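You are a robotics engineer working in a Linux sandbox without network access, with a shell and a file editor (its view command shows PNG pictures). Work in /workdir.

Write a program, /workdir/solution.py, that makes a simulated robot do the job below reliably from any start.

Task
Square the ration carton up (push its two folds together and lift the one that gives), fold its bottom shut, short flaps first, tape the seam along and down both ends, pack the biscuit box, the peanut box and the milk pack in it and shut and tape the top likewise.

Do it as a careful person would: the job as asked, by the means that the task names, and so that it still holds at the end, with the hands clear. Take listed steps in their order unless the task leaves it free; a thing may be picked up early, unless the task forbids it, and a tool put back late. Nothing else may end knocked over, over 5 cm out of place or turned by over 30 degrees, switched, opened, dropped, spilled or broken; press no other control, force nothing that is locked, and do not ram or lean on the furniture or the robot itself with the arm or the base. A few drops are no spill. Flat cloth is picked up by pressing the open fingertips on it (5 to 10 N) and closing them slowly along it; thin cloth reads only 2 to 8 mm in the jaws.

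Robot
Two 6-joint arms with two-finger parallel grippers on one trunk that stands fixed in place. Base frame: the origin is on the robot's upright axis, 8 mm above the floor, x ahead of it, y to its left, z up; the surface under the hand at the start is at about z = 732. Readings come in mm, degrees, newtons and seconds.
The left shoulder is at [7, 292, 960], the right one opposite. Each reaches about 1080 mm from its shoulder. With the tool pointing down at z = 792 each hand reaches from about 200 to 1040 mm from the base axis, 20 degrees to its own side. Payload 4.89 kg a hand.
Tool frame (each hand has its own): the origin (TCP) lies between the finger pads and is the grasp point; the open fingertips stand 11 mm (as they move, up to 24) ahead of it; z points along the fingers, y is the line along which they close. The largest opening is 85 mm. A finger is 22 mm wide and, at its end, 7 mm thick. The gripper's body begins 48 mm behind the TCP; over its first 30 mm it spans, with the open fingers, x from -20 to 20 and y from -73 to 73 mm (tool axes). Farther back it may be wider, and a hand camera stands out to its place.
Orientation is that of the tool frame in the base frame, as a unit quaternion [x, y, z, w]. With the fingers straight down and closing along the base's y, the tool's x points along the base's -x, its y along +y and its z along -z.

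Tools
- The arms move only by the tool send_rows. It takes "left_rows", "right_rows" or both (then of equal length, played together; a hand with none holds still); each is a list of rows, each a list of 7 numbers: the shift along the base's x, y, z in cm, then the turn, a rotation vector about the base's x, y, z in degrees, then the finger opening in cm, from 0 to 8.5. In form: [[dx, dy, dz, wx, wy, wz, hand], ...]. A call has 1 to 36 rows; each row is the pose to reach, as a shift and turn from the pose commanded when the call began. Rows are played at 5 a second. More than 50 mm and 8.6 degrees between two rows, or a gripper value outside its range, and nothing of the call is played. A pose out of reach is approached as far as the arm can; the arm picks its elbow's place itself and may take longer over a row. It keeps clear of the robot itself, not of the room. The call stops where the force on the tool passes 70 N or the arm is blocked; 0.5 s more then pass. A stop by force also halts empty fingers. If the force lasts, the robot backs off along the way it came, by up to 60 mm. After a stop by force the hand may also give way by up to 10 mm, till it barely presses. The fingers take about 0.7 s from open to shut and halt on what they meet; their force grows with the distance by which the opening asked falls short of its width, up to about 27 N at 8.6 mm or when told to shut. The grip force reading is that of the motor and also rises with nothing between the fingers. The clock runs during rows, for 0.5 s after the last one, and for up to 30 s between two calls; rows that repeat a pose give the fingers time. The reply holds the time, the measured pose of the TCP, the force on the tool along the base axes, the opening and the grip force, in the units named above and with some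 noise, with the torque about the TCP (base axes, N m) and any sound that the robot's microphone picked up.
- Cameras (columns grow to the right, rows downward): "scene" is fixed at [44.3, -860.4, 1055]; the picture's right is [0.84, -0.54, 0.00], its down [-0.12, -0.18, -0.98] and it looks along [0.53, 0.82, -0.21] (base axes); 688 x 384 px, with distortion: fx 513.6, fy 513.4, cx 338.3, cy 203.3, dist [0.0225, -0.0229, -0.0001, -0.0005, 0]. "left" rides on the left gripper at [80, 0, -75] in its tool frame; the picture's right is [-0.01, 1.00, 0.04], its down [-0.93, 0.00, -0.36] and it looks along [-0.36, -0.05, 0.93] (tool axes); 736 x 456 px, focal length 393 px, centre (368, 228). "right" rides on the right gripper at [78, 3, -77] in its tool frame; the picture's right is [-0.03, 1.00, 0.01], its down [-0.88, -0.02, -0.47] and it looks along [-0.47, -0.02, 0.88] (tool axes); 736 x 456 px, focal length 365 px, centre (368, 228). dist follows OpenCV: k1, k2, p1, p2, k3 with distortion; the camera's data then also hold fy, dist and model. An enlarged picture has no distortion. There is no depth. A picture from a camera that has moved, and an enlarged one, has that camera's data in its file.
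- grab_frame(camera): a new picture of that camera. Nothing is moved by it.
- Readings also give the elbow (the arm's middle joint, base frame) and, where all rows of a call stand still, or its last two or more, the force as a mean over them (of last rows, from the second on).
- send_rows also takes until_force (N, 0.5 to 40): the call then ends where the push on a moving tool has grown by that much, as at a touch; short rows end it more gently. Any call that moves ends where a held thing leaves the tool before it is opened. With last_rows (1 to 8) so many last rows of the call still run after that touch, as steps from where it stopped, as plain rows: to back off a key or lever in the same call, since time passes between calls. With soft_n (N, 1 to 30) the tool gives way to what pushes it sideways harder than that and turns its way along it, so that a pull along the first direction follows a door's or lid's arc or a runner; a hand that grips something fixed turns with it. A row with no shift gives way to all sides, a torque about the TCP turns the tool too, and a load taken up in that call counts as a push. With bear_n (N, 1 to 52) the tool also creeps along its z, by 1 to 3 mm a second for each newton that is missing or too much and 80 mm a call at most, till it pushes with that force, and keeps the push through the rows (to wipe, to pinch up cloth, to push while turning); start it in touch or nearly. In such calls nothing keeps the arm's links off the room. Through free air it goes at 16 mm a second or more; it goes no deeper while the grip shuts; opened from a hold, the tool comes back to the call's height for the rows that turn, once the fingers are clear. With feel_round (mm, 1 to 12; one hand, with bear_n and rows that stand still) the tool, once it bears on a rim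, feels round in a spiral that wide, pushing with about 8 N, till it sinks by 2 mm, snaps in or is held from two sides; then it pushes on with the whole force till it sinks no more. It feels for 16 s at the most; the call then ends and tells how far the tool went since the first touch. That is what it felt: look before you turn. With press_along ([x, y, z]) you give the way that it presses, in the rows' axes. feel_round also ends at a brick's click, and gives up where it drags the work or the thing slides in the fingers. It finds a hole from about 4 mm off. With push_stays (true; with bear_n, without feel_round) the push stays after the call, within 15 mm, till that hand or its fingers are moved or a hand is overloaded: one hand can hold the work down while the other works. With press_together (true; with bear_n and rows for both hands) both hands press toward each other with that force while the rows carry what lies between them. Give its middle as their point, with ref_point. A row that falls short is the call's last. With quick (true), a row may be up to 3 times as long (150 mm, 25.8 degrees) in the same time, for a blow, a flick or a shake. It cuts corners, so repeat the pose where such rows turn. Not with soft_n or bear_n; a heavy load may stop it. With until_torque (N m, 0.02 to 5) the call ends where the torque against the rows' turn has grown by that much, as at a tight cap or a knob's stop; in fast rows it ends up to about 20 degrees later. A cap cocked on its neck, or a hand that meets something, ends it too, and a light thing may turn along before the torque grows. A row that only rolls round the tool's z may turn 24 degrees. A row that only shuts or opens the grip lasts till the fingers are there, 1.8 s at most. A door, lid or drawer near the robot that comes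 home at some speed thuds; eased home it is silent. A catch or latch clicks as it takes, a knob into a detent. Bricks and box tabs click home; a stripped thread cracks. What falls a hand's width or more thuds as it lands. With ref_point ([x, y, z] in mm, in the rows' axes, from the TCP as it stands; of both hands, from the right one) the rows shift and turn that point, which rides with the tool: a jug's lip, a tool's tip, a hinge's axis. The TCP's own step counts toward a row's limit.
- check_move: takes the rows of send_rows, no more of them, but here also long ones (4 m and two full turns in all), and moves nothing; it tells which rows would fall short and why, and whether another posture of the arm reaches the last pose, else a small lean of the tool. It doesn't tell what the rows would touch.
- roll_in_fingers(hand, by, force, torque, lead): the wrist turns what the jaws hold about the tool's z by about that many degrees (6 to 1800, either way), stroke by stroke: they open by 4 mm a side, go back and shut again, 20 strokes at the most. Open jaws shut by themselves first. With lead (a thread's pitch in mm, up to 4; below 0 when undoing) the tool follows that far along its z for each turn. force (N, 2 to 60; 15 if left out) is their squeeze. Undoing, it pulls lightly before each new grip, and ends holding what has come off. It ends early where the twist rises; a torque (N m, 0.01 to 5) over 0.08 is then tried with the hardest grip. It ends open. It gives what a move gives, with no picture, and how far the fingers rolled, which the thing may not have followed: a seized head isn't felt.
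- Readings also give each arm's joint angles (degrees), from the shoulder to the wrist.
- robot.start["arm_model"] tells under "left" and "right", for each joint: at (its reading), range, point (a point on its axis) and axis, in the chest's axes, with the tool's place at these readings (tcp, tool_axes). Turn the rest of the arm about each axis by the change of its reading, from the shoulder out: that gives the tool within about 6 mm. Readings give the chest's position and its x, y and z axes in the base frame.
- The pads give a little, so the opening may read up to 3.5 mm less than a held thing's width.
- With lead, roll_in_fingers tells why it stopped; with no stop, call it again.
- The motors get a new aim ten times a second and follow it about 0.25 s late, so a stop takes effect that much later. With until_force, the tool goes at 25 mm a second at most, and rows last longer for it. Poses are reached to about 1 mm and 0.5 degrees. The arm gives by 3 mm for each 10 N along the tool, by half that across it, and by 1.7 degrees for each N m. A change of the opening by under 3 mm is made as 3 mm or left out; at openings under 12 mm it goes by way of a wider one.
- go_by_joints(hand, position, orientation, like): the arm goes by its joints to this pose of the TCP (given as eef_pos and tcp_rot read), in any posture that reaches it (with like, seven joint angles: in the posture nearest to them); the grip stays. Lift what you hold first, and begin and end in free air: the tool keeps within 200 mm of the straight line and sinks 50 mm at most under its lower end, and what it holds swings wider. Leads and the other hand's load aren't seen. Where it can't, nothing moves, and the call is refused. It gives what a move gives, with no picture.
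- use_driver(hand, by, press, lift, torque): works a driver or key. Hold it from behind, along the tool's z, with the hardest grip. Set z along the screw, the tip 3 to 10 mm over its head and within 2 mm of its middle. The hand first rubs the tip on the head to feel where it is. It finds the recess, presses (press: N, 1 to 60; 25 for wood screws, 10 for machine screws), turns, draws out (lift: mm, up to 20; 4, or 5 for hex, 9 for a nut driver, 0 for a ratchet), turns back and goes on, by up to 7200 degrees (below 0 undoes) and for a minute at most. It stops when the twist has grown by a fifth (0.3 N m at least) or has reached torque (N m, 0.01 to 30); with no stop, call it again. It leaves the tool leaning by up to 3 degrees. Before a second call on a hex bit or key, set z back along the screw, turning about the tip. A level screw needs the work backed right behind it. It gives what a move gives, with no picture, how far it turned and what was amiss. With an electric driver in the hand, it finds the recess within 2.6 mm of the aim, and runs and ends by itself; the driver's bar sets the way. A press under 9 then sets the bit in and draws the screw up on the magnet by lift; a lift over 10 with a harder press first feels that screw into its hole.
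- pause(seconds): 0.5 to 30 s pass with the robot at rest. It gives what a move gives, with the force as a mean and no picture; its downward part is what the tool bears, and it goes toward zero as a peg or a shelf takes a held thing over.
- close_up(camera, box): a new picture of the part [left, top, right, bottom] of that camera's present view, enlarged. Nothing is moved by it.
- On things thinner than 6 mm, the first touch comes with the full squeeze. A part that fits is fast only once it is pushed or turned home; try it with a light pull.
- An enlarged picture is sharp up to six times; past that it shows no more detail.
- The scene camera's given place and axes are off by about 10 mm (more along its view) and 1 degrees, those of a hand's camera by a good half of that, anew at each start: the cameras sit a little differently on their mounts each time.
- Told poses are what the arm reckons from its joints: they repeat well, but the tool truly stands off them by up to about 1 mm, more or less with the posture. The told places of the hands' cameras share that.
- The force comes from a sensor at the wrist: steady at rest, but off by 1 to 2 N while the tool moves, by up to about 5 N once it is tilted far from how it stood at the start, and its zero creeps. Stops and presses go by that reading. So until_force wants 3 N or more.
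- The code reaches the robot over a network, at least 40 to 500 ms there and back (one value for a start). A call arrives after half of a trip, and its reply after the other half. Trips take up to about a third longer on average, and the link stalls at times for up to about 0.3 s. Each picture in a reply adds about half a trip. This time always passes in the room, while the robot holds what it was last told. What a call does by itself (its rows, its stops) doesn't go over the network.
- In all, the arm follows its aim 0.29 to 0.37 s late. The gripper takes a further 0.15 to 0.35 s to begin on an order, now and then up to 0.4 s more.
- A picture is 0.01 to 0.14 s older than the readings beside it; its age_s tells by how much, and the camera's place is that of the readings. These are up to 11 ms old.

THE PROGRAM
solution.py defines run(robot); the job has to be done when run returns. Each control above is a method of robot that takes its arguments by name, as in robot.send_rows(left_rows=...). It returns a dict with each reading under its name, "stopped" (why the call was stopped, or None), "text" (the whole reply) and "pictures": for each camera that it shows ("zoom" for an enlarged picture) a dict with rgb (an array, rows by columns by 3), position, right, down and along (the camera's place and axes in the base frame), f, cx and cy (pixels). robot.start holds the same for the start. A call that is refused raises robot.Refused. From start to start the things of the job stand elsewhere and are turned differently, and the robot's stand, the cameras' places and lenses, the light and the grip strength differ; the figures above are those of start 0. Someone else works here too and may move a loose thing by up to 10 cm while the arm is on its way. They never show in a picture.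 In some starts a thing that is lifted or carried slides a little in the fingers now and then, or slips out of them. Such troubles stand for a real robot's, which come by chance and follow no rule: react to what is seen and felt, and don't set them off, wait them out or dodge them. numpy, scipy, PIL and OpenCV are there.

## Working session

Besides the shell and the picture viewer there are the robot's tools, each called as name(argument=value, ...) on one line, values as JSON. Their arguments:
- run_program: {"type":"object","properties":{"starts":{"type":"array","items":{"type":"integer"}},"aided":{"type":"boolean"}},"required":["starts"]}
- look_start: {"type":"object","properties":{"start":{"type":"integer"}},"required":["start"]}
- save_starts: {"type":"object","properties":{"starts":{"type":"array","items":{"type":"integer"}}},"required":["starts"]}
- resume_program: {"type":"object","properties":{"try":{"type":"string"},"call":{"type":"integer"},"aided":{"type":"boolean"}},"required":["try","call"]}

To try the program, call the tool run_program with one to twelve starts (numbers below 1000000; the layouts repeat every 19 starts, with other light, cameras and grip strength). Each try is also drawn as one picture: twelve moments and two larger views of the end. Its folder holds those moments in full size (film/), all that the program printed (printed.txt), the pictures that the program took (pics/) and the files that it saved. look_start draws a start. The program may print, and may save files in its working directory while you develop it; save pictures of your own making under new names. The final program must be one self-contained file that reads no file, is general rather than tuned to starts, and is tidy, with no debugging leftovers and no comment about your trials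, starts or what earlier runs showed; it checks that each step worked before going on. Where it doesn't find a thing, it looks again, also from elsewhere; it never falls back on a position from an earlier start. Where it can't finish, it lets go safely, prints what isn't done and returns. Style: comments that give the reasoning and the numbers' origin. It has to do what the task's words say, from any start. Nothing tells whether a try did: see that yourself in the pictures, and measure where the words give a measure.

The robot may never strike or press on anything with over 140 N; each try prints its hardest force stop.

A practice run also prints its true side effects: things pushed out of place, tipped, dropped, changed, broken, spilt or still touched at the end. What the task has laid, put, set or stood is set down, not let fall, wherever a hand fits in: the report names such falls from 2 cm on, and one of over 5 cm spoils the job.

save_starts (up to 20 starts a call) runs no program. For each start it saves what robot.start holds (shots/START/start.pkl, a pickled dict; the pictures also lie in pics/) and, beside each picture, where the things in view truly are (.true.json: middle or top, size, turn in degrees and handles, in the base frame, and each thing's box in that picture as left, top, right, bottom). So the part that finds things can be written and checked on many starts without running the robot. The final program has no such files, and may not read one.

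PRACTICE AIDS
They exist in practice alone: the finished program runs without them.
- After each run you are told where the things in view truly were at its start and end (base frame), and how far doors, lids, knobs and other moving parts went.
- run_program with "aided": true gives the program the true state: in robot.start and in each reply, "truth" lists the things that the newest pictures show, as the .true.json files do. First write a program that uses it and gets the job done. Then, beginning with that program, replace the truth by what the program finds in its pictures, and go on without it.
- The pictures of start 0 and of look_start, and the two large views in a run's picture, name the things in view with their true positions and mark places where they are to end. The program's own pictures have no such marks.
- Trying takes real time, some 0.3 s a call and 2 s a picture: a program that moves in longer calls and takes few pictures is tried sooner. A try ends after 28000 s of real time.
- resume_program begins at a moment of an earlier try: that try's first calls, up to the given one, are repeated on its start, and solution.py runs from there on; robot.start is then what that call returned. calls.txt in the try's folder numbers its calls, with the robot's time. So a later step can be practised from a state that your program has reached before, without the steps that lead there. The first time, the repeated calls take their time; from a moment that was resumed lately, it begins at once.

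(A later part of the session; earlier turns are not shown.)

resume_program(try="061_start83", call=422, aided=true)

```text
start 83: the program ran to its end; ended at 707 s after 2 calls; force stops 0; side effects: wj gun on the floor; picture: runs/062_start83/film.png
truly, at the start (base frame, mm): ration carton middle [699.0, -213.0, 737.0], turned -121.0 degrees; biscuit box middle [608.0, 204.0, 755.0], turned -91.0 degrees; ration carton inside top [657.0, -187.0, 809.0], turned -121.0 degrees; peanut box middle [828.0, -49.0, 752.0], turned -117.0 degrees; milk pack middle [709.0, -28.0, 786.0], turned 4.0 degrees; ration carton back wall middle [627.0, -333.0, 746.0], turned to 178.0 degrees (shut 90.0, open 0.0); ration carton back bottom flap middle [549.0, -286.0, 746.0], turned to 0.0 degrees (shut 90.0, open 0.0); ration carton right bottom flap middle [534.0, -318.0, 739.0], turned to -0.0 degrees (shut 90.0, open 0.0); ration carton back top flap middle [706.0, -380.0, 746.0], turned to 0.0 degrees (shut 90.0, open 0.0); ration carton front bottom flap middle [621.0, -166.0, 737.0], turned to 0.0 degrees (shut 90.0, open 0.0); ration carton left wall middle [717.0, -183.0, 743.0], turned to 2.0 degrees (shut 90.0, open 0.0); ration carton left bottom flap middle [642.0, -138.0, 743.0], turned to 0.0 degrees (shut 90.0, open 0.0); ration carton front top flap middle [778.0, -260.0, 737.0], turned to 0.0 degrees (shut 90.0, open 0.0); ration carton left top flap middle [792.0, -228.0, 743.0], turned to 0.0 degrees (shut 90.0, open 0.0)
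truly, at the end (base frame, mm): ration carton middle [615.0, -109.0, 792.0], turned 28.0 degrees; biscuit box middle [604.0, -196.0, 763.0], turned -62.0 degrees; ration carton inside top [648.0, -172.0, 743.0], turned 28.0 degrees; peanut box middle [697.0, -146.0, 760.0], turned -62.0 degrees; milk pack middle [651.0, -173.0, 790.0], turned 118.0 degrees; ration carton back top flap middle [674.0, -210.0, 872.0], turned to 47.2 degrees (shut 90.0, open 0.0); ration carton back wall middle [686.0, -233.0, 792.0], turned to 92.2 degrees (shut 90.0, open 0.0); ration carton left top flap middle [587.0, -203.0, 845.0], turned to 88.6 degrees (shut 90.0, open 0.0); ration carton left wall middle [556.0, -221.0, 792.0], turned to 87.8 degrees (shut 90.0, open 0.0)
truly, parts that move: ration carton back wall turns from 90 (shut) to 0 (open) degrees: 178 at the start, 45 to 178 on the way, 92.2 at the end; ration carton back bottom flap turns from 90 (shut) to 0 (open) degrees: 0 at the start, 0 to 90.3 on the way, 90.1 at the end; ration carton right bottom flap turns from 90 (shut) to 0 (open) degrees: -0 at the start, -0 to 147.4 on the way, 89.8 at the end; ration carton back top flap turns from 90 (shut) to 0 (open) degrees: 0 at the start, -88.6 to 84 on the way, 47.2 at the end; ration carton front bottom flap turns from 90 (shut) to 0 (open) degrees: 0 at the start, -0.3 to 90.3 on the way, 90.1 at the end; ration carton left wall turns from 90 (shut) to 0 (open) degrees: 2 at the start, 2 to 135 on the way, 87.8 at the end; ration carton left bottom flap turns from 90 (shut) to 0 (open) degrees: 0 at the start, 0 to 144.4 on the way, 89.8 at the end; ration carton front top flap turns from 90 (shut) to 0 (open) degrees: 0 at the start, -87.8 to 83.4 on the way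, 46.8 at the end
{'clock': 706.4, 'right_eef_pos': [666.6, -551.7, 1046.6], 'right_tcp_rot': [-0.355, 0.933, -0.032, -0.043]}
[]
[]
```

```bash
cd /workdir && sed -n 1,184p src/d_vision.py; sed -n '/^def gun_grip/,/^def swung/p' src/b_paths.py
```

```text
# --------------------------------------------------------------------------------------- vision
# Things are first spotted by their colours on maps of the table that all views are projected onto.
# A model's outline is then fitted to the edges in those views. The scene camera is not used: the
# hands' cameras can be calibrated by moving them, and they can go where the view is clear.

def ramp(value, low, high):
    return np.clip((value - low) / (high - low), 0, 1)


def sample(image, pixels, outside=0):
    pixels = np.clip(pixels, -9, 9999).astype(np.float32)
    return cv2.remap(image, pixels[..., 0], pixels[..., 1], cv2.INTER_LINEAR, borderValue=outside)


class Camera:
    """What has been learnt of one hand's camera: its colour cast and how far off it sits on its mount."""
    SPREAD = np.array([5, 5, 5, 0.6, 0.6, 0.6])         # the stated errors of its place and axes

    def __init__(self):
        self.casts, self.error = [], np.zeros(6)


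DIRECTIONS = np.array([d / norm(d) for d in itertools.product((-1.0, 0.0, 1.0), repeat=3) if any(d)])


class View:
    """One picture, how much each pixel looks like each colour, and which pixels the robot hides."""

    def __init__(self, camera, picture, robot_balls):
        self.camera, self.focal = camera, picture["f"]
        self.centre = np.array([picture["cx"], picture["cy"]]) - 0.5
        self.told = np.eye(4)
        self.told[:3] = np.array([picture[key] for key in ("right", "down", "along", "position")]).T
        self.rgb = cv2.GaussianBlur(np.asarray(picture["rgb"], np.float32), (0, 0), 0.7)
        self.free = np.ones(self.rgb.shape[:2], np.float32)
        for ball in robot_balls:
            self.blank(self.free, ball[:3] + (ball[3] + 5) * DIRECTIONS)

        # Ratios of the channels do not depend on shading. The first views are wide ones, mostly of grey
        # steel and floor, so their median ratio is the cast. Glare and deep shadow have no colour.
        ratios = -np.diff(np.log(self.rgb + 4), axis=2)
        lit = (self.rgb.max(2) > 14) & (self.rgb.min(2) < 235)
        if len(camera.casts) < 4:
            camera.casts.append(np.median(ratios[lit & (self.free > 0) & (abs(ratios).max(2) < 0.45)], axis=0))
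        red, yellow = np.moveaxis((ratios - np.median(camera.casts, axis=0)) * lit[..., None], 2, 0)
        # In these terms card is about (0.2, 0.3), its print (-0.1, 0.3), red things (0.7, 0.1), the
        # biscuit box (0.2, 1.2), tape (0.4, 0.8) and the milk pack's band (-0.3, -0.5).
        warmth = red + yellow
        self.colour = {"warm": ramp(warmth, 0.08, 0.3), "green": ramp(yellow - red, 0.2, 0.35) * ramp(red, 0.08, 0),
                       "red": ramp(red, 0.25, 0.45) * ramp(red - yellow, -0.05, 0.15),
                       "yellow": ramp(yellow - 1.5 * red, 0.3, 0.6), "blue": ramp(warmth, -0.3, -0.6),
                       "tape": ramp(warmth, 0.65, 0.9)}
        for name in ("red", "yellow", "green"):             # fill in the lettering
            self.colour[name] = cv2.morphologyEx(self.colour[name], cv2.MORPH_CLOSE, np.ones((9, 9)))
        self.colour["blue"] = cv2.dilate(self.colour["blue"], np.ones((15, 15)))    # from above it is a thin line
        self.colour["card"] = np.maximum(self.colour["warm"], self.colour["green"]) * (
            1 - np.maximum(self.colour["red"], self.colour["yellow"]))

    def pose(self):
        return self.told @ shift(*self.camera.error[:3]) @ turn(self.camera.error[3:])

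    def project(self, points):
        pose = self.pose()
        seen = (points - pose[:3, 3]) @ pose[:3, :3]
        return self.centre + self.focal * seen[..., :2] / np.maximum(seen[..., 2:], 1)

    def depth(self, points):
        return (points - self.told[:3, 3]) @ self.told[:3, 2]

    def blank(self, mask, points):
        points = points[self.depth(points) > 30]
        if len(points) > 2:
            cv2.fillConvexPoly(mask, cv2.convexHull(self.project(points).astype(np.int32)), 0)


def looks_like(views, colour, points, taken=()):
    """From 0 to 1 for each of a grid of points, and the less the fewer views show it. Pixels of the
    taken blocks belong to something else."""
    total = weight = 0
    for view in views:
        pixels, free = view.project(points), view.free.copy()
        for block in taken:
            view.blank(free, block.corners())
        free = sample(free, pixels)
        total, weight = total + free * sample(view.colour[colour], pixels), weight + free
    return total / (0.8 * weight + 0.2 * len(views))


FAINT = 0.08                # a template scores up to this much on the bare table


def spot(views, patches, table, near, reach, yaws, taken=()):
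    """The best place for a template within reach of a point, and its score up to 1. A patch is
    (colour, x, y, z, length, width, weight), with a negative weight where the colour must not be."""
    cell = 6.0
    half = int(max(np.hypot(abs(x) + a / 2, abs(y) + b / 2) for _, x, y, _, a, b, _ in patches) / cell) + 1
    ticks = cell * np.arange(-int(reach / cell) - half, int(reach / cell) + half + 1)
    xs, ys = np.meshgrid(near[0] + ticks, near[1] + ticks)
    maps = {(colour, z): looks_like(views, colour, np.dstack([xs, ys, np.full_like(xs, table + z)]), taken)
            for colour, z in {(patch[0], patch[3]) for patch in patches}}
    dx, dy = np.meshgrid(*2 * [cell * np.arange(-half, half + 1)])
    off_table = (xs < 210) | (np.hypot(xs, ys) > 1350)      # on the robot's own bench, or far out of reach
    best = (-np.inf, None)
    for yaw in yaws:
        u, v = dx * cosd(yaw) + dy * sind(yaw), dy * cosd(yaw) - dx * sind(yaw)
        kernels = dict.fromkeys(maps, 0)
        for colour, x, y, z, length, width, weight in patches:
            inside = (abs(u - x) <= length / 2) & (abs(v - y) <= width / 2)
            kernels[colour, z] = kernels[colour, z] + weight * inside / inside.sum()
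        score = sum(cv2.filter2D(maps[key], -1, kernels[key]) for key in maps)[half:-half, half:-half]
        score[off_table[half:-half, half:-half]] = -1
        row, column = np.add(np.unravel_index(score.argmax(), score.shape), half)
        if score.max() > best[0]:
            best = (score.max(), place(xs[row, column], ys[row, column], table, yaw))
    return best[1], best[0] / sum(max(patch[6], 0) for patch in patches)


def slab(colour, length, width, z, x=0.0, gap=14):
    """Patches for a level rectangle of one colour with none of it around."""
    around = [(colour, x + s * (length / 2 + gap), 0, z, 14, width, -0.2) for s in (1, -1)]
    around += [(colour, x, s * (width / 2 + gap), z, length, 14, -0.2) for s in (1, -1)]
    return [(colour, x, 0, z, length, width, 1)] + around


def cuboid(size, pose=np.eye(4)):
    return Block(pose, size).corners()


def drum(radius, bottom, top, centre=ROLL):
    return np.array([(centre[0] + radius * cosd(a), centre[1] + radius * sind(a), z)
                     for a in range(0, 360, 15) for z in (bottom, top)])


class Shape:
    """How a thing looks: patches to spot it by, and convex solids, each (colour, corners), to fit.
    The solids may depend on sizes, which the fit may change by about their spread."""

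    def __init__(self, patches, solids, period, sizes=(), spread=()):
        self.patches, self.solids, self.period, self.sizes, self.spread = patches, solids, period, sizes, spread


def carton_shape(rim, short, long):
    """The standing carton, about square, its upper flaps at about those angles inward from upright."""
    def solids(corner, *angles):
        parts = [np.vstack([cuboid((LENGTH, 2 * SIDE, rim)), cuboid((2 * END, WIDTH, rim - SHORT_DROP))])]
        for azimuth, angle in zip((0, 180, 90, 270), angles):
            out, half, crease = (SIDE, LENGTH / 2, rim) if azimuth % 180 else (END, WIDTH / 2 - 3, rim - SHORT_DROP)
            parts.append(cuboid((BOARD, 2 * half, FLAP), turn(Z, azimuth) @ shift(out - BOARD / 2, 0, crease) @ turn(Y, -angle)))
        return [("card", corners + corners[:, 1:2] * cosd(corner) * X) for corners in parts]

    return Shape(slab("card", 2 * END, 2 * SIDE, 15) + slab("card", 2 * END, 2 * SIDE, rim), solids, 180,
                 (90, short, short, long, long), (2, 3, 3, 8, 8))


def on_end_shape(way):
    """The taped carton after the first of the two quarter turns in that way."""
    pose = shift(z=END) @ turn(Y, -90 * way) @ shift(z=-HEIGHT / 2)
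    solids = [(colour, apply(pose, corners)) for colour, corners in carton_shape(RIM_UPRIGHT, 0, 0).solids(90, 0, 0, 0, 0)]
    length, middle = HEIGHT / 2 + SPAN, -way * FLAP / 2
    return Shape(slab("card", length, 2 * SIDE, 15, middle) + slab("card", length, 2 * SIDE, 2 * END, middle),
                 lambda corner: [(colour, corners + (corners[:, 2:] - END) * cosd(corner) * Y) for colour, corners in solids],
                 360, (90,), (2,))


def tube_solids(angle):
    """The two long boards, and what lies between the short ones."""
    top = shift(WIDTH * cosd(angle), 0, WIDTH * sind(angle))
    low = cuboid((2 * END, 2 * (SPAN - SHORT_DROP), 0), shift(z=BOARD))[::2]
    return [("card", np.vstack([low, apply(top, low)]))] + [
        ("card", cuboid((LENGTH, 2 * SPAN, BOARD), pose)) for pose in (shift(), top @ shift(z=BOARD))]


class Box(Shape):
    """Glare can bleach a box, but the rim of its top always shows. Sizes vary by some percent."""

    def __init__(self, patches, colour, *size):
        super().__init__(patches, lambda *size: [(colour, cuboid(size)), (None, cuboid(size)[1::2])], 180, size, 0.06 * np.array(size))


# The print lies on the long wall next to the fold that gives, which tells the flat's ends apart. The flat
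# gapes by 2 degrees, and the boards stop just short of the creases.
FLAT_SECTION = ((-103, 2.5), (-103, 7.5), (244, 6.5), (244, 11.5))
FLAT = Shape(slab("card", *FLAT_SIZE[:2], 8, WIDTH / 2) + [("green", WIDTH, 5, 8, 160, 40, 0.3), ("green", -30, 5, 8, 110, 40, -0.2)],
             lambda: [("card", np.array([(x, y, z) for x, z in FLAT_SECTION for y in (-SPAN, SPAN)]))], 360)
def gun_grip(slant):
    """The tool's pose in the gun's frame: across the handle, the wrist slanted toward the butt. The grip
    is as near to the heavy roll as the fingers, and the camera behind the butt, allow."""
    return shift(np.interp(slant, (30, 45), (-48, -61)), HANDLE[1, 3], ROLLER[2]) @ turn(Y, 180 - slant) @ shift(z=-12)


GUN_GRIP = gun_grip(45)      # for taping: a steep slant gives the pads the longest hold on the handle


def butt_grip(slant, roll):
    """Likewise, but so near to the butt that the gun can swing through between the fingers. A slant
    of over 90 degrees comes from the plate's side."""
    return shift(-116, HANDLE[1, 3], ROLLER[2]) @ turn(Y, 180 - slant) @ shift(z=-5) @ turn(Z, roll)


def gun_hoisting(lie, roll, slant, ahead):
    """From over the butt of a gun that lies in that way, down to it and up until the gun hangs from the upright hand."""
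    return [shift(part * ahead, 0, height) @ lie @ butt_grip(90 + lie[2, 2] * ((1 - part) * slant - 90), roll)
            for part, height in ((0, OVER[1]), (0, 0), (0.15, 120), (0.5, 240), (1, 310))]


def gun_laying(roll, slant):
    """Stand the hanging gun on its nose and lower the butt to just over the table, which pivots the gun
    between the pads. Any steeper at the outset, the nose would jam."""
    path = [NOSE @ turn(Y, elevation) @ inv(NOSE) @ butt_grip(angle, roll) for elevation, angle in np.linspace((62, 90), (4, slant), 9)]
    return [shift(z=50) @ path[0], *path]


def swung(gun, angle):
```

```bash
cd /workdir && wc -l src/* && ls dev && grep -n "^def \|^class \|^    def " src/*.py
```

```text
   252 src/a_geo.py
   230 src/b_paths.py
   365 src/c_plan.py
   365 src/d_vision.py
   211 src/e_hands.py
   200 src/f_scene.py
   605 src/g_job.py
  2228 total
B0.pkl
B1.pkl
B10.pkl
B11.pkl
B12.pkl
B13.pkl
B14.pkl
B15.pkl
B16.pkl
B17.pkl
B18.pkl
B2.pkl
B3.pkl
B4.pkl
B5.pkl
B6.pkl
B7.pkl
B8.pkl
B9.pkl
all.sh
all_scene.png
cstat.py
e1.py
e10.py
e11.py
e12.py
e13.py
e14.py
e15.py
e16.py
e17.py
e18.py
e19.py
e2.py
e20.py
e21.py
e22.py
e23.py
e3.py
e4.py
e5.py
e6.py
e7.py
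e8.py
e9.py
ed.py
feas.py
fitbody.py
fits.py
fitself.py
geo.py
kin.py
lay.py
lg.sh
lib0.py
m.png
m2.png
mk.sh
mktruth.py
mont.py
off.py
st.py
sum.sh
t1.py
t10.py
t11.py
t12.py
t13.py
t14.py
t15.py
t16.py
t17.py
t18.py
t19.py
t2.py
t20.py
t21.py
t22.py
t23.py
t24.py
t25.py
t26.py
t27.py
t28.py
t29.py
t3.py
t30.py
t31.py
t32.py
t33.py
t34.py
t35.py
t36.py
t37.py
t4.py
t5.py
t6.py
t7.py
t8.py
t9.py
tB.py
tabs.py
tail.py
tdraw.py
tmap.py
tplan.py
truths.pkl
vis0.py
vs.py
x1.py
x_body.py
x_drop.py
x_ends.py
x_fell.py
x_grip.py
x_wall.py
x_zoom.py
src/a_geo.py:26:class Trouble(Exception):
src/a_geo.py:30:class OutOfReach(Trouble):
src/a_geo.py:34:def sind(angle):
src/a_geo.py:38:def cosd(angle):
src/a_geo.py:42:def wrap(angle, period=360):
src/a_geo.py:46:def shift(x=0.0, y=0.0, z=0.0):
src/a_geo.py:52:def turn(axis, angle=1.0):
src/a_geo.py:58:def place(x, y, z, yaw):
src/a_geo.py:62:def yaw_of(pose):
src/a_geo.py:66:def apply(pose, points):
src/a_geo.py:71:def difference(a, b):
src/a_geo.py:76:def apart(a, b, mm, degrees):
src/a_geo.py:81:def blend(a, b, part):
src/a_geo.py:88:def refine(path, mm, degrees):
src/a_geo.py:98:def past_corner(a, b):
src/a_geo.py:102:class Block:
src/a_geo.py:105:    def __init__(self, pose, size, rounding=0.0):
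src/a_geo.py:108:    def distance(self, points):
src/a_geo.py:112:    def corners(self):
src/a_geo.py:142:def gun_blocks(pose):
src/a_geo.py:147:def leaflet_blocks(pose):
src/a_geo.py:151:def outline(length, width, z=0.0, count=6):
src/a_geo.py:169:def tip_ahead(opening):
src/a_geo.py:174:def hand_balls(opening):
src/a_geo.py:183:def ball_gap(a, a_radii, b, b_radii, margin):
src/a_geo.py:188:def arm_balls(hand, poses, tool):
src/a_geo.py:191:    def dot(a, b):
src/a_geo.py:231:def gaps(poses, tools, blocks, table, moving=HANDS):
src/a_geo.py:249:def clearance(poses, *others):
src/b_paths.py:4:def finger(x, y, z, azimuth, tilt, opening=SHUT, edge=-PAD):
src/b_paths.py:10:def mirrored(pose):
src/b_paths.py:15:def drag_grip(axis, tilt):
src/b_paths.py:20:def fold_grip(push, height=0.0):
src/b_paths.py:26:def opened_to(angle):
src/b_paths.py:39:def off_folds():
src/b_paths.py:49:def quarter_turn(half, profile, way, lean, tilt):
src/b_paths.py:53:    def hands(angle, gap, air):
src/b_paths.py:67:def turn_over_parts(second, way, lean, tilt):
src/b_paths.py:74:def flap_pinch(rim, azimuth, roll, tilt):
src/b_paths.py:80:def on_flap(wall, crease, angle, tilt):
src/b_paths.py:93:def short_flaps_at(rim, angle, swap, left_tilt, right_tilt):
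src/b_paths.py:101:def long_flaps_at(rim, angle, tilt):
src/b_paths.py:105:def spread_at(angle, tilt):
src/b_paths.py:112:def goods_grip(size, azimuth, pitch, offset):
src/b_paths.py:123:def box_drag(size, azimuth, tilt):
src/b_paths.py:128:def goods_slot(end, azimuth):
src/b_paths.py:135:def top_of(rim):
src/b_paths.py:140:def straddle(rim, along, azimuth, tilt, depth=0.0):
src/b_paths.py:145:def steady(rim, along, tilt, depth=0.0):
src/b_paths.py:150:def gun_grip(slant):
src/b_paths.py:159:def butt_grip(slant, roll):
src/b_paths.py:165:def gun_hoisting(lie, roll, slant, ahead):
src/b_paths.py:171:def gun_laying(roll, slant):
src/b_paths.py:178:def swung(gun, angle):
src/b_paths.py:183:def rake_grip(size, azimuth, pitch):
src/b_paths.py:188:def raking(gun, angle, size, azimuth, tilt, roll):
src/b_paths.py:196:def gun_at(along, height, elevation):
src/b_paths.py:209:def gun_on(end, height, elevation, force):
src/b_paths.py:218:def tape_start(rim, elevation):
src/b_paths.py:225:def tape_end(rim):
src/c_plan.py:6:def footprint(length, width, z, count=12):
src/c_plan.py:14:def tool_with(opening, load=None, balls=None):
src/c_plan.py:21:class Step:
src/c_plan.py:25:    def __init__(self, path, choices, tools, limit=lambda *option: ENOUGH):
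src/c_plan.py:32:    def best(self, frame, blocks):
src/c_plan.py:42:def both(opening):
src/c_plan.py:46:def erecting_steps(order):
src/c_plan.py:48:    def squaring(aside):
src/c_plan.py:51:    def standing_up(lean, tilt):
src/c_plan.py:58:def turning_step(quarters, ways):
src/c_plan.py:59:    def over(*option):
src/c_plan.py:68:def closing_steps(rim):
src/c_plan.py:72:    def short(*option):
src/c_plan.py:75:    def long(tilt):
src/c_plan.py:78:    def first(along, azimuth, tilt, elevation):
src/c_plan.py:82:    def second(along, tilt, elevation):
src/c_plan.py:94:class Slide:
src/c_plan.py:98:    def __init__(self, start, rim, period):
src/c_plan.py:101:    def best(self, frame, blocks):
src/c_plan.py:119:class Bench:
src/c_plan.py:122:    def __init__(self, height, points):
src/c_plan.py:126:    def room(self, points):
src/c_plan.py:131:def room_among(blocks, points):
src/c_plan.py:135:def choose(candidates, steps, blocks):
src/c_plan.py:153:def plan_erecting(bench, flat, order, blocks):
src/c_plan.py:167:def by_right_hand(path, choices, frame, blocks):
src/c_plan.py:172:def gun_reach(gun):
src/c_plan.py:177:class Towing(Slide):
src/c_plan.py:181:    def __init__(self, gun):
src/c_plan.py:184:    def best(self, frame, blocks):
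src/c_plan.py:191:def toward_arm(pose):
src/c_plan.py:196:def plan_readying(gun, blocks):
src/c_plan.py:207:def plan_returning(gun, home, blocks):
src/c_plan.py:214:def plan_raking(gun, pack, blocks):
src/c_plan.py:222:    def path(aside, *option):
src/c_plan.py:229:def gun_raising(gun, grip, blocks):
src/c_plan.py:238:def plan_fetching(gun, lie, home, blocks):
src/c_plan.py:240:    def best(path, frame, *choices):
src/c_plan.py:252:def facing(carton):
src/c_plan.py:257:def plan_work(bench, carton, rim, blocks):
src/c_plan.py:264:    def candidates(mm, degrees):
src/c_plan.py:280:def plan_drag(route, blocks):
src/c_plan.py:287:def best_hand(path, choices, opening, frame, blocks):
src/c_plan.py:297:def plan_pinch(route, rim, blocks):
src/c_plan.py:307:def plan_packing(thing, end, carton, blocks):
src/c_plan.py:309:    def in_carton(azimuth, pitch, offset, side):
src/c_plan.py:313:    def path(*option):
src/c_plan.py:322:def opened_carton(frame):
src/c_plan.py:328:class Picking:
src/c_plan.py:331:    def __init__(self, thing, end):
src/c_plan.py:334:    def best(self, frame, blocks):
src/c_plan.py:340:def plan_filling(bench, carton, goods, blocks):
src/c_plan.py:351:def plan_nudge(bench, box, end, carton, blocks):
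src/c_plan.py:353:    def packing(frame, others):
src/d_vision.py:6:def ramp(value, low, high):
src/d_vision.py:10:def sample(image, pixels, outside=0):
src/d_vision.py:15:class Camera:
src/d_vision.py:19:    def __init__(self):
src/d_vision.py:26:class View:
src/d_vision.py:29:    def __init__(self, camera, picture, robot_balls):
src/d_vision.py:59:    def pose(self):
src/d_vision.py:62:    def project(self, points):
src/d_vision.py:67:    def depth(self, points):
src/d_vision.py:70:    def blank(self, mask, points):
src/d_vision.py:76:def looks_like(views, colour, points, taken=()):
src/d_vision.py:92:def spot(views, patches, table, near, reach, yaws, taken=()):
src/d_vision.py:118:def slab(colour, length, width, z, x=0.0, gap=14):
src/d_vision.py:125:def cuboid(size, pose=np.eye(4)):
src/d_vision.py:129:def drum(radius, bottom, top, centre=ROLL):
src/d_vision.py:134:class Shape:
src/d_vision.py:138:    def __init__(self, patches, solids, period, sizes=(), spread=()):
src/d_vision.py:142:def carton_shape(rim, short, long):
src/d_vision.py:144:    def solids(corner, *angles):
src/d_vision.py:155:def on_end_shape(way):
src/d_vision.py:165:def tube_solids(angle):
src/d_vision.py:173:class Box(Shape):
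src/d_vision.py:176:    def __init__(self, patches, colour, *size):
src/d_vision.py:210:def outline_marks(view, solids, reach):
src/d_vision.py:263:def fit(views, model, guess, spread, reaches=(16, 8, 4), cameras=()):
src/d_vision.py:268:    def errors(unknowns):
src/d_vision.py:275:    def cost(unknowns):
src/d_vision.py:292:def settle(views, shape, pose, sizes=None, rise=0.01, **options):
src/d_vision.py:294:    def model(values):
src/d_vision.py:302:def rim_guesses(views, pose, size):
src/d_vision.py:326:def find(views, shape, table, near, reach, taken=(), yaws=None):
src/d_vision.py:337:def bare_share(views, carton, points, normal):
src/d_vision.py:351:def fit_held_gun(views, tool, grip):
src/d_vision.py:355:    def gun(values):
src/d_vision.py:358:    def model(values):
src/e_hands.py:3:def sight(target, azimuth, tilt, distance, roll):
src/e_hands.py:15:class Hands:
src/e_hands.py:18:    def __init__(self, robot):
src/e_hands.py:26:    def pose(self, hand):
src/e_hands.py:31:    def force(self, hand):
src/e_hands.py:34:    def width(self, hand):
src/e_hands.py:37:    def squeeze(self, hand):
src/e_hands.py:40:    def tool(self, hand, opening=None):
src/e_hands.py:43:    def balls(self, hand):
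src/e_hands.py:47:    def note(self, reply):
src/e_hands.py:52:    def hear(self, sound):
src/e_hands.py:57:    def wait(self, seconds):
src/e_hands.py:60:    def view(self, hand):
src/e_hands.py:64:    def rows(self, hands, steps):
src/e_hands.py:74:    def can_follow(self, route):
src/e_hands.py:83:    def move(self, who, path, speed=220.0, spin=40.0, hold=0, opening=None, carrying=False, **options):
src/e_hands.py:119:    def carry_on(self, hands, meant, steps, speed, spin, options):
src/e_hands.py:126:    def touch(self, hand, beyond, force=4.0):
src/e_hands.py:130:    def press(self, hand, path, force, direction, speed=40):
src/e_hands.py:137:    def grip(self, who, opening):
src/e_hands.py:142:    def routes(self, start, goal):
src/e_hands.py:165:    def travel(self, goals, blocks, table, opening=None, spin=42.0):
src/e_hands.py:197:    def viewpoint(self, hand, target, wish, other, blocks, table, enough):
src/f_scene.py:6:def nearer_hand(point):
src/f_scene.py:11:class Scene:
src/f_scene.py:14:    def __init__(self, hands):
src/f_scene.py:22:    def obstacles(self, *without):
src/f_scene.py:25:    def travel(self, goals, *without, **options):
src/f_scene.py:28:    def look(self, **wishes):
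src/f_scene.py:40:    def look_with_both(self, target, azimuth, tilt, distance, roll):
src/f_scene.py:44:    def look_round(self, hand, target, *wishes):
src/f_scene.py:50:    def keep(self, name, pose, sizes=()):
src/f_scene.py:55:    def keep_carton(self, shape, pose, sizes=None):
src/f_scene.py:61:    def survey(self):
src/f_scene.py:89:    def find_leaflet(self, views, middle):
src/f_scene.py:98:    def set_table(self, height):
src/f_scene.py:107:    def bench(self):
src/f_scene.py:111:    def faces(self, name, doubt):
src/f_scene.py:115:    def search(self, name, views, middle, reach):
src/f_scene.py:130:    def locate(self, name, near):
src/f_scene.py:148:    def locate_carton(self, *others):
src/f_scene.py:163:    def find_again(self, name):
src/f_scene.py:170:    def still_there(self, name, hands):
src/f_scene.py:179:    def glance(self, name):
src/f_scene.py:187:    def lies_in_carton(self, name):
src/f_scene.py:192:    def looks_bare(self, rim):
src/g_job.py:9:class Job:
src/g_job.py:10:    def __init__(self, robot):
src/g_job.py:21:    def stages(self):
src/g_job.py:43:    def persist(self, stage):
src/g_job.py:56:    def let_go(self):
src/g_job.py:81:    def put_in_order(self):
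src/g_job.py:93:    def carton(self):
src/g_job.py:96:    def best(self, step):
src/g_job.py:99:    def way(self, step):
src/g_job.py:102:    def hover(self, name, goals, opening=SHUT):
src/g_job.py:116:    def hover_both(self, poses, opening=SHUT):
src/g_job.py:119:    def push_between(self):
src/g_job.py:126:    def find_things(self):
src/g_job.py:131:    def drag_flat(self, route):
src/g_job.py:149:    def square_up(self):
src/g_job.py:195:    def roll(self, parts, outcome, goal):
src/g_job.py:223:    def stand_up(self):
src/g_job.py:227:    def tip_over(self):
src/g_job.py:232:    def set_upright(self):
src/g_job.py:236:    def pull(self, route, rim):
src/g_job.py:258:    def slide_to_work(self, rim):
src/g_job.py:272:    def filling_route(self, slots):
src/g_job.py:276:    def assign_slots(self):
src/g_job.py:285:    def fold_short(self, rim):
src/g_job.py:298:    def fold_long(self, rim):
src/g_job.py:311:    def spread(self):
src/g_job.py:326:    def take(self, name, hand, grip, width, margin, squeezes):
src/g_job.py:342:    def hold(self, name, hand, grip, balls, way_back):
src/g_job.py:347:    def release(self, margin):
src/g_job.py:352:    def put_back(self):
src/g_job.py:363:    def fetch_gun(self):
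src/g_job.py:379:    def tow(self, route, grip):
src/g_job.py:391:    def rake(self):
src/g_job.py:406:    def ready_gun(self):
src/g_job.py:425:    def return_gun(self):
src/g_job.py:433:    def pick_up(self, name, hand, grip):
src/g_job.py:441:    def nudge(self, name):
src/g_job.py:453:    def around(self, name):
src/g_job.py:456:    def pack(self, name):
src/g_job.py:491:    def tape(self, rim):
src/g_job.py:498:    def hold_gun(self, grip):
src/g_job.py:502:    def lay_strip(self, rim):
src/g_job.py:529:    def run_tape(self, rim, grip, along, azimuth, tilt, elevation):
src/g_job.py:597:def run(robot):
```

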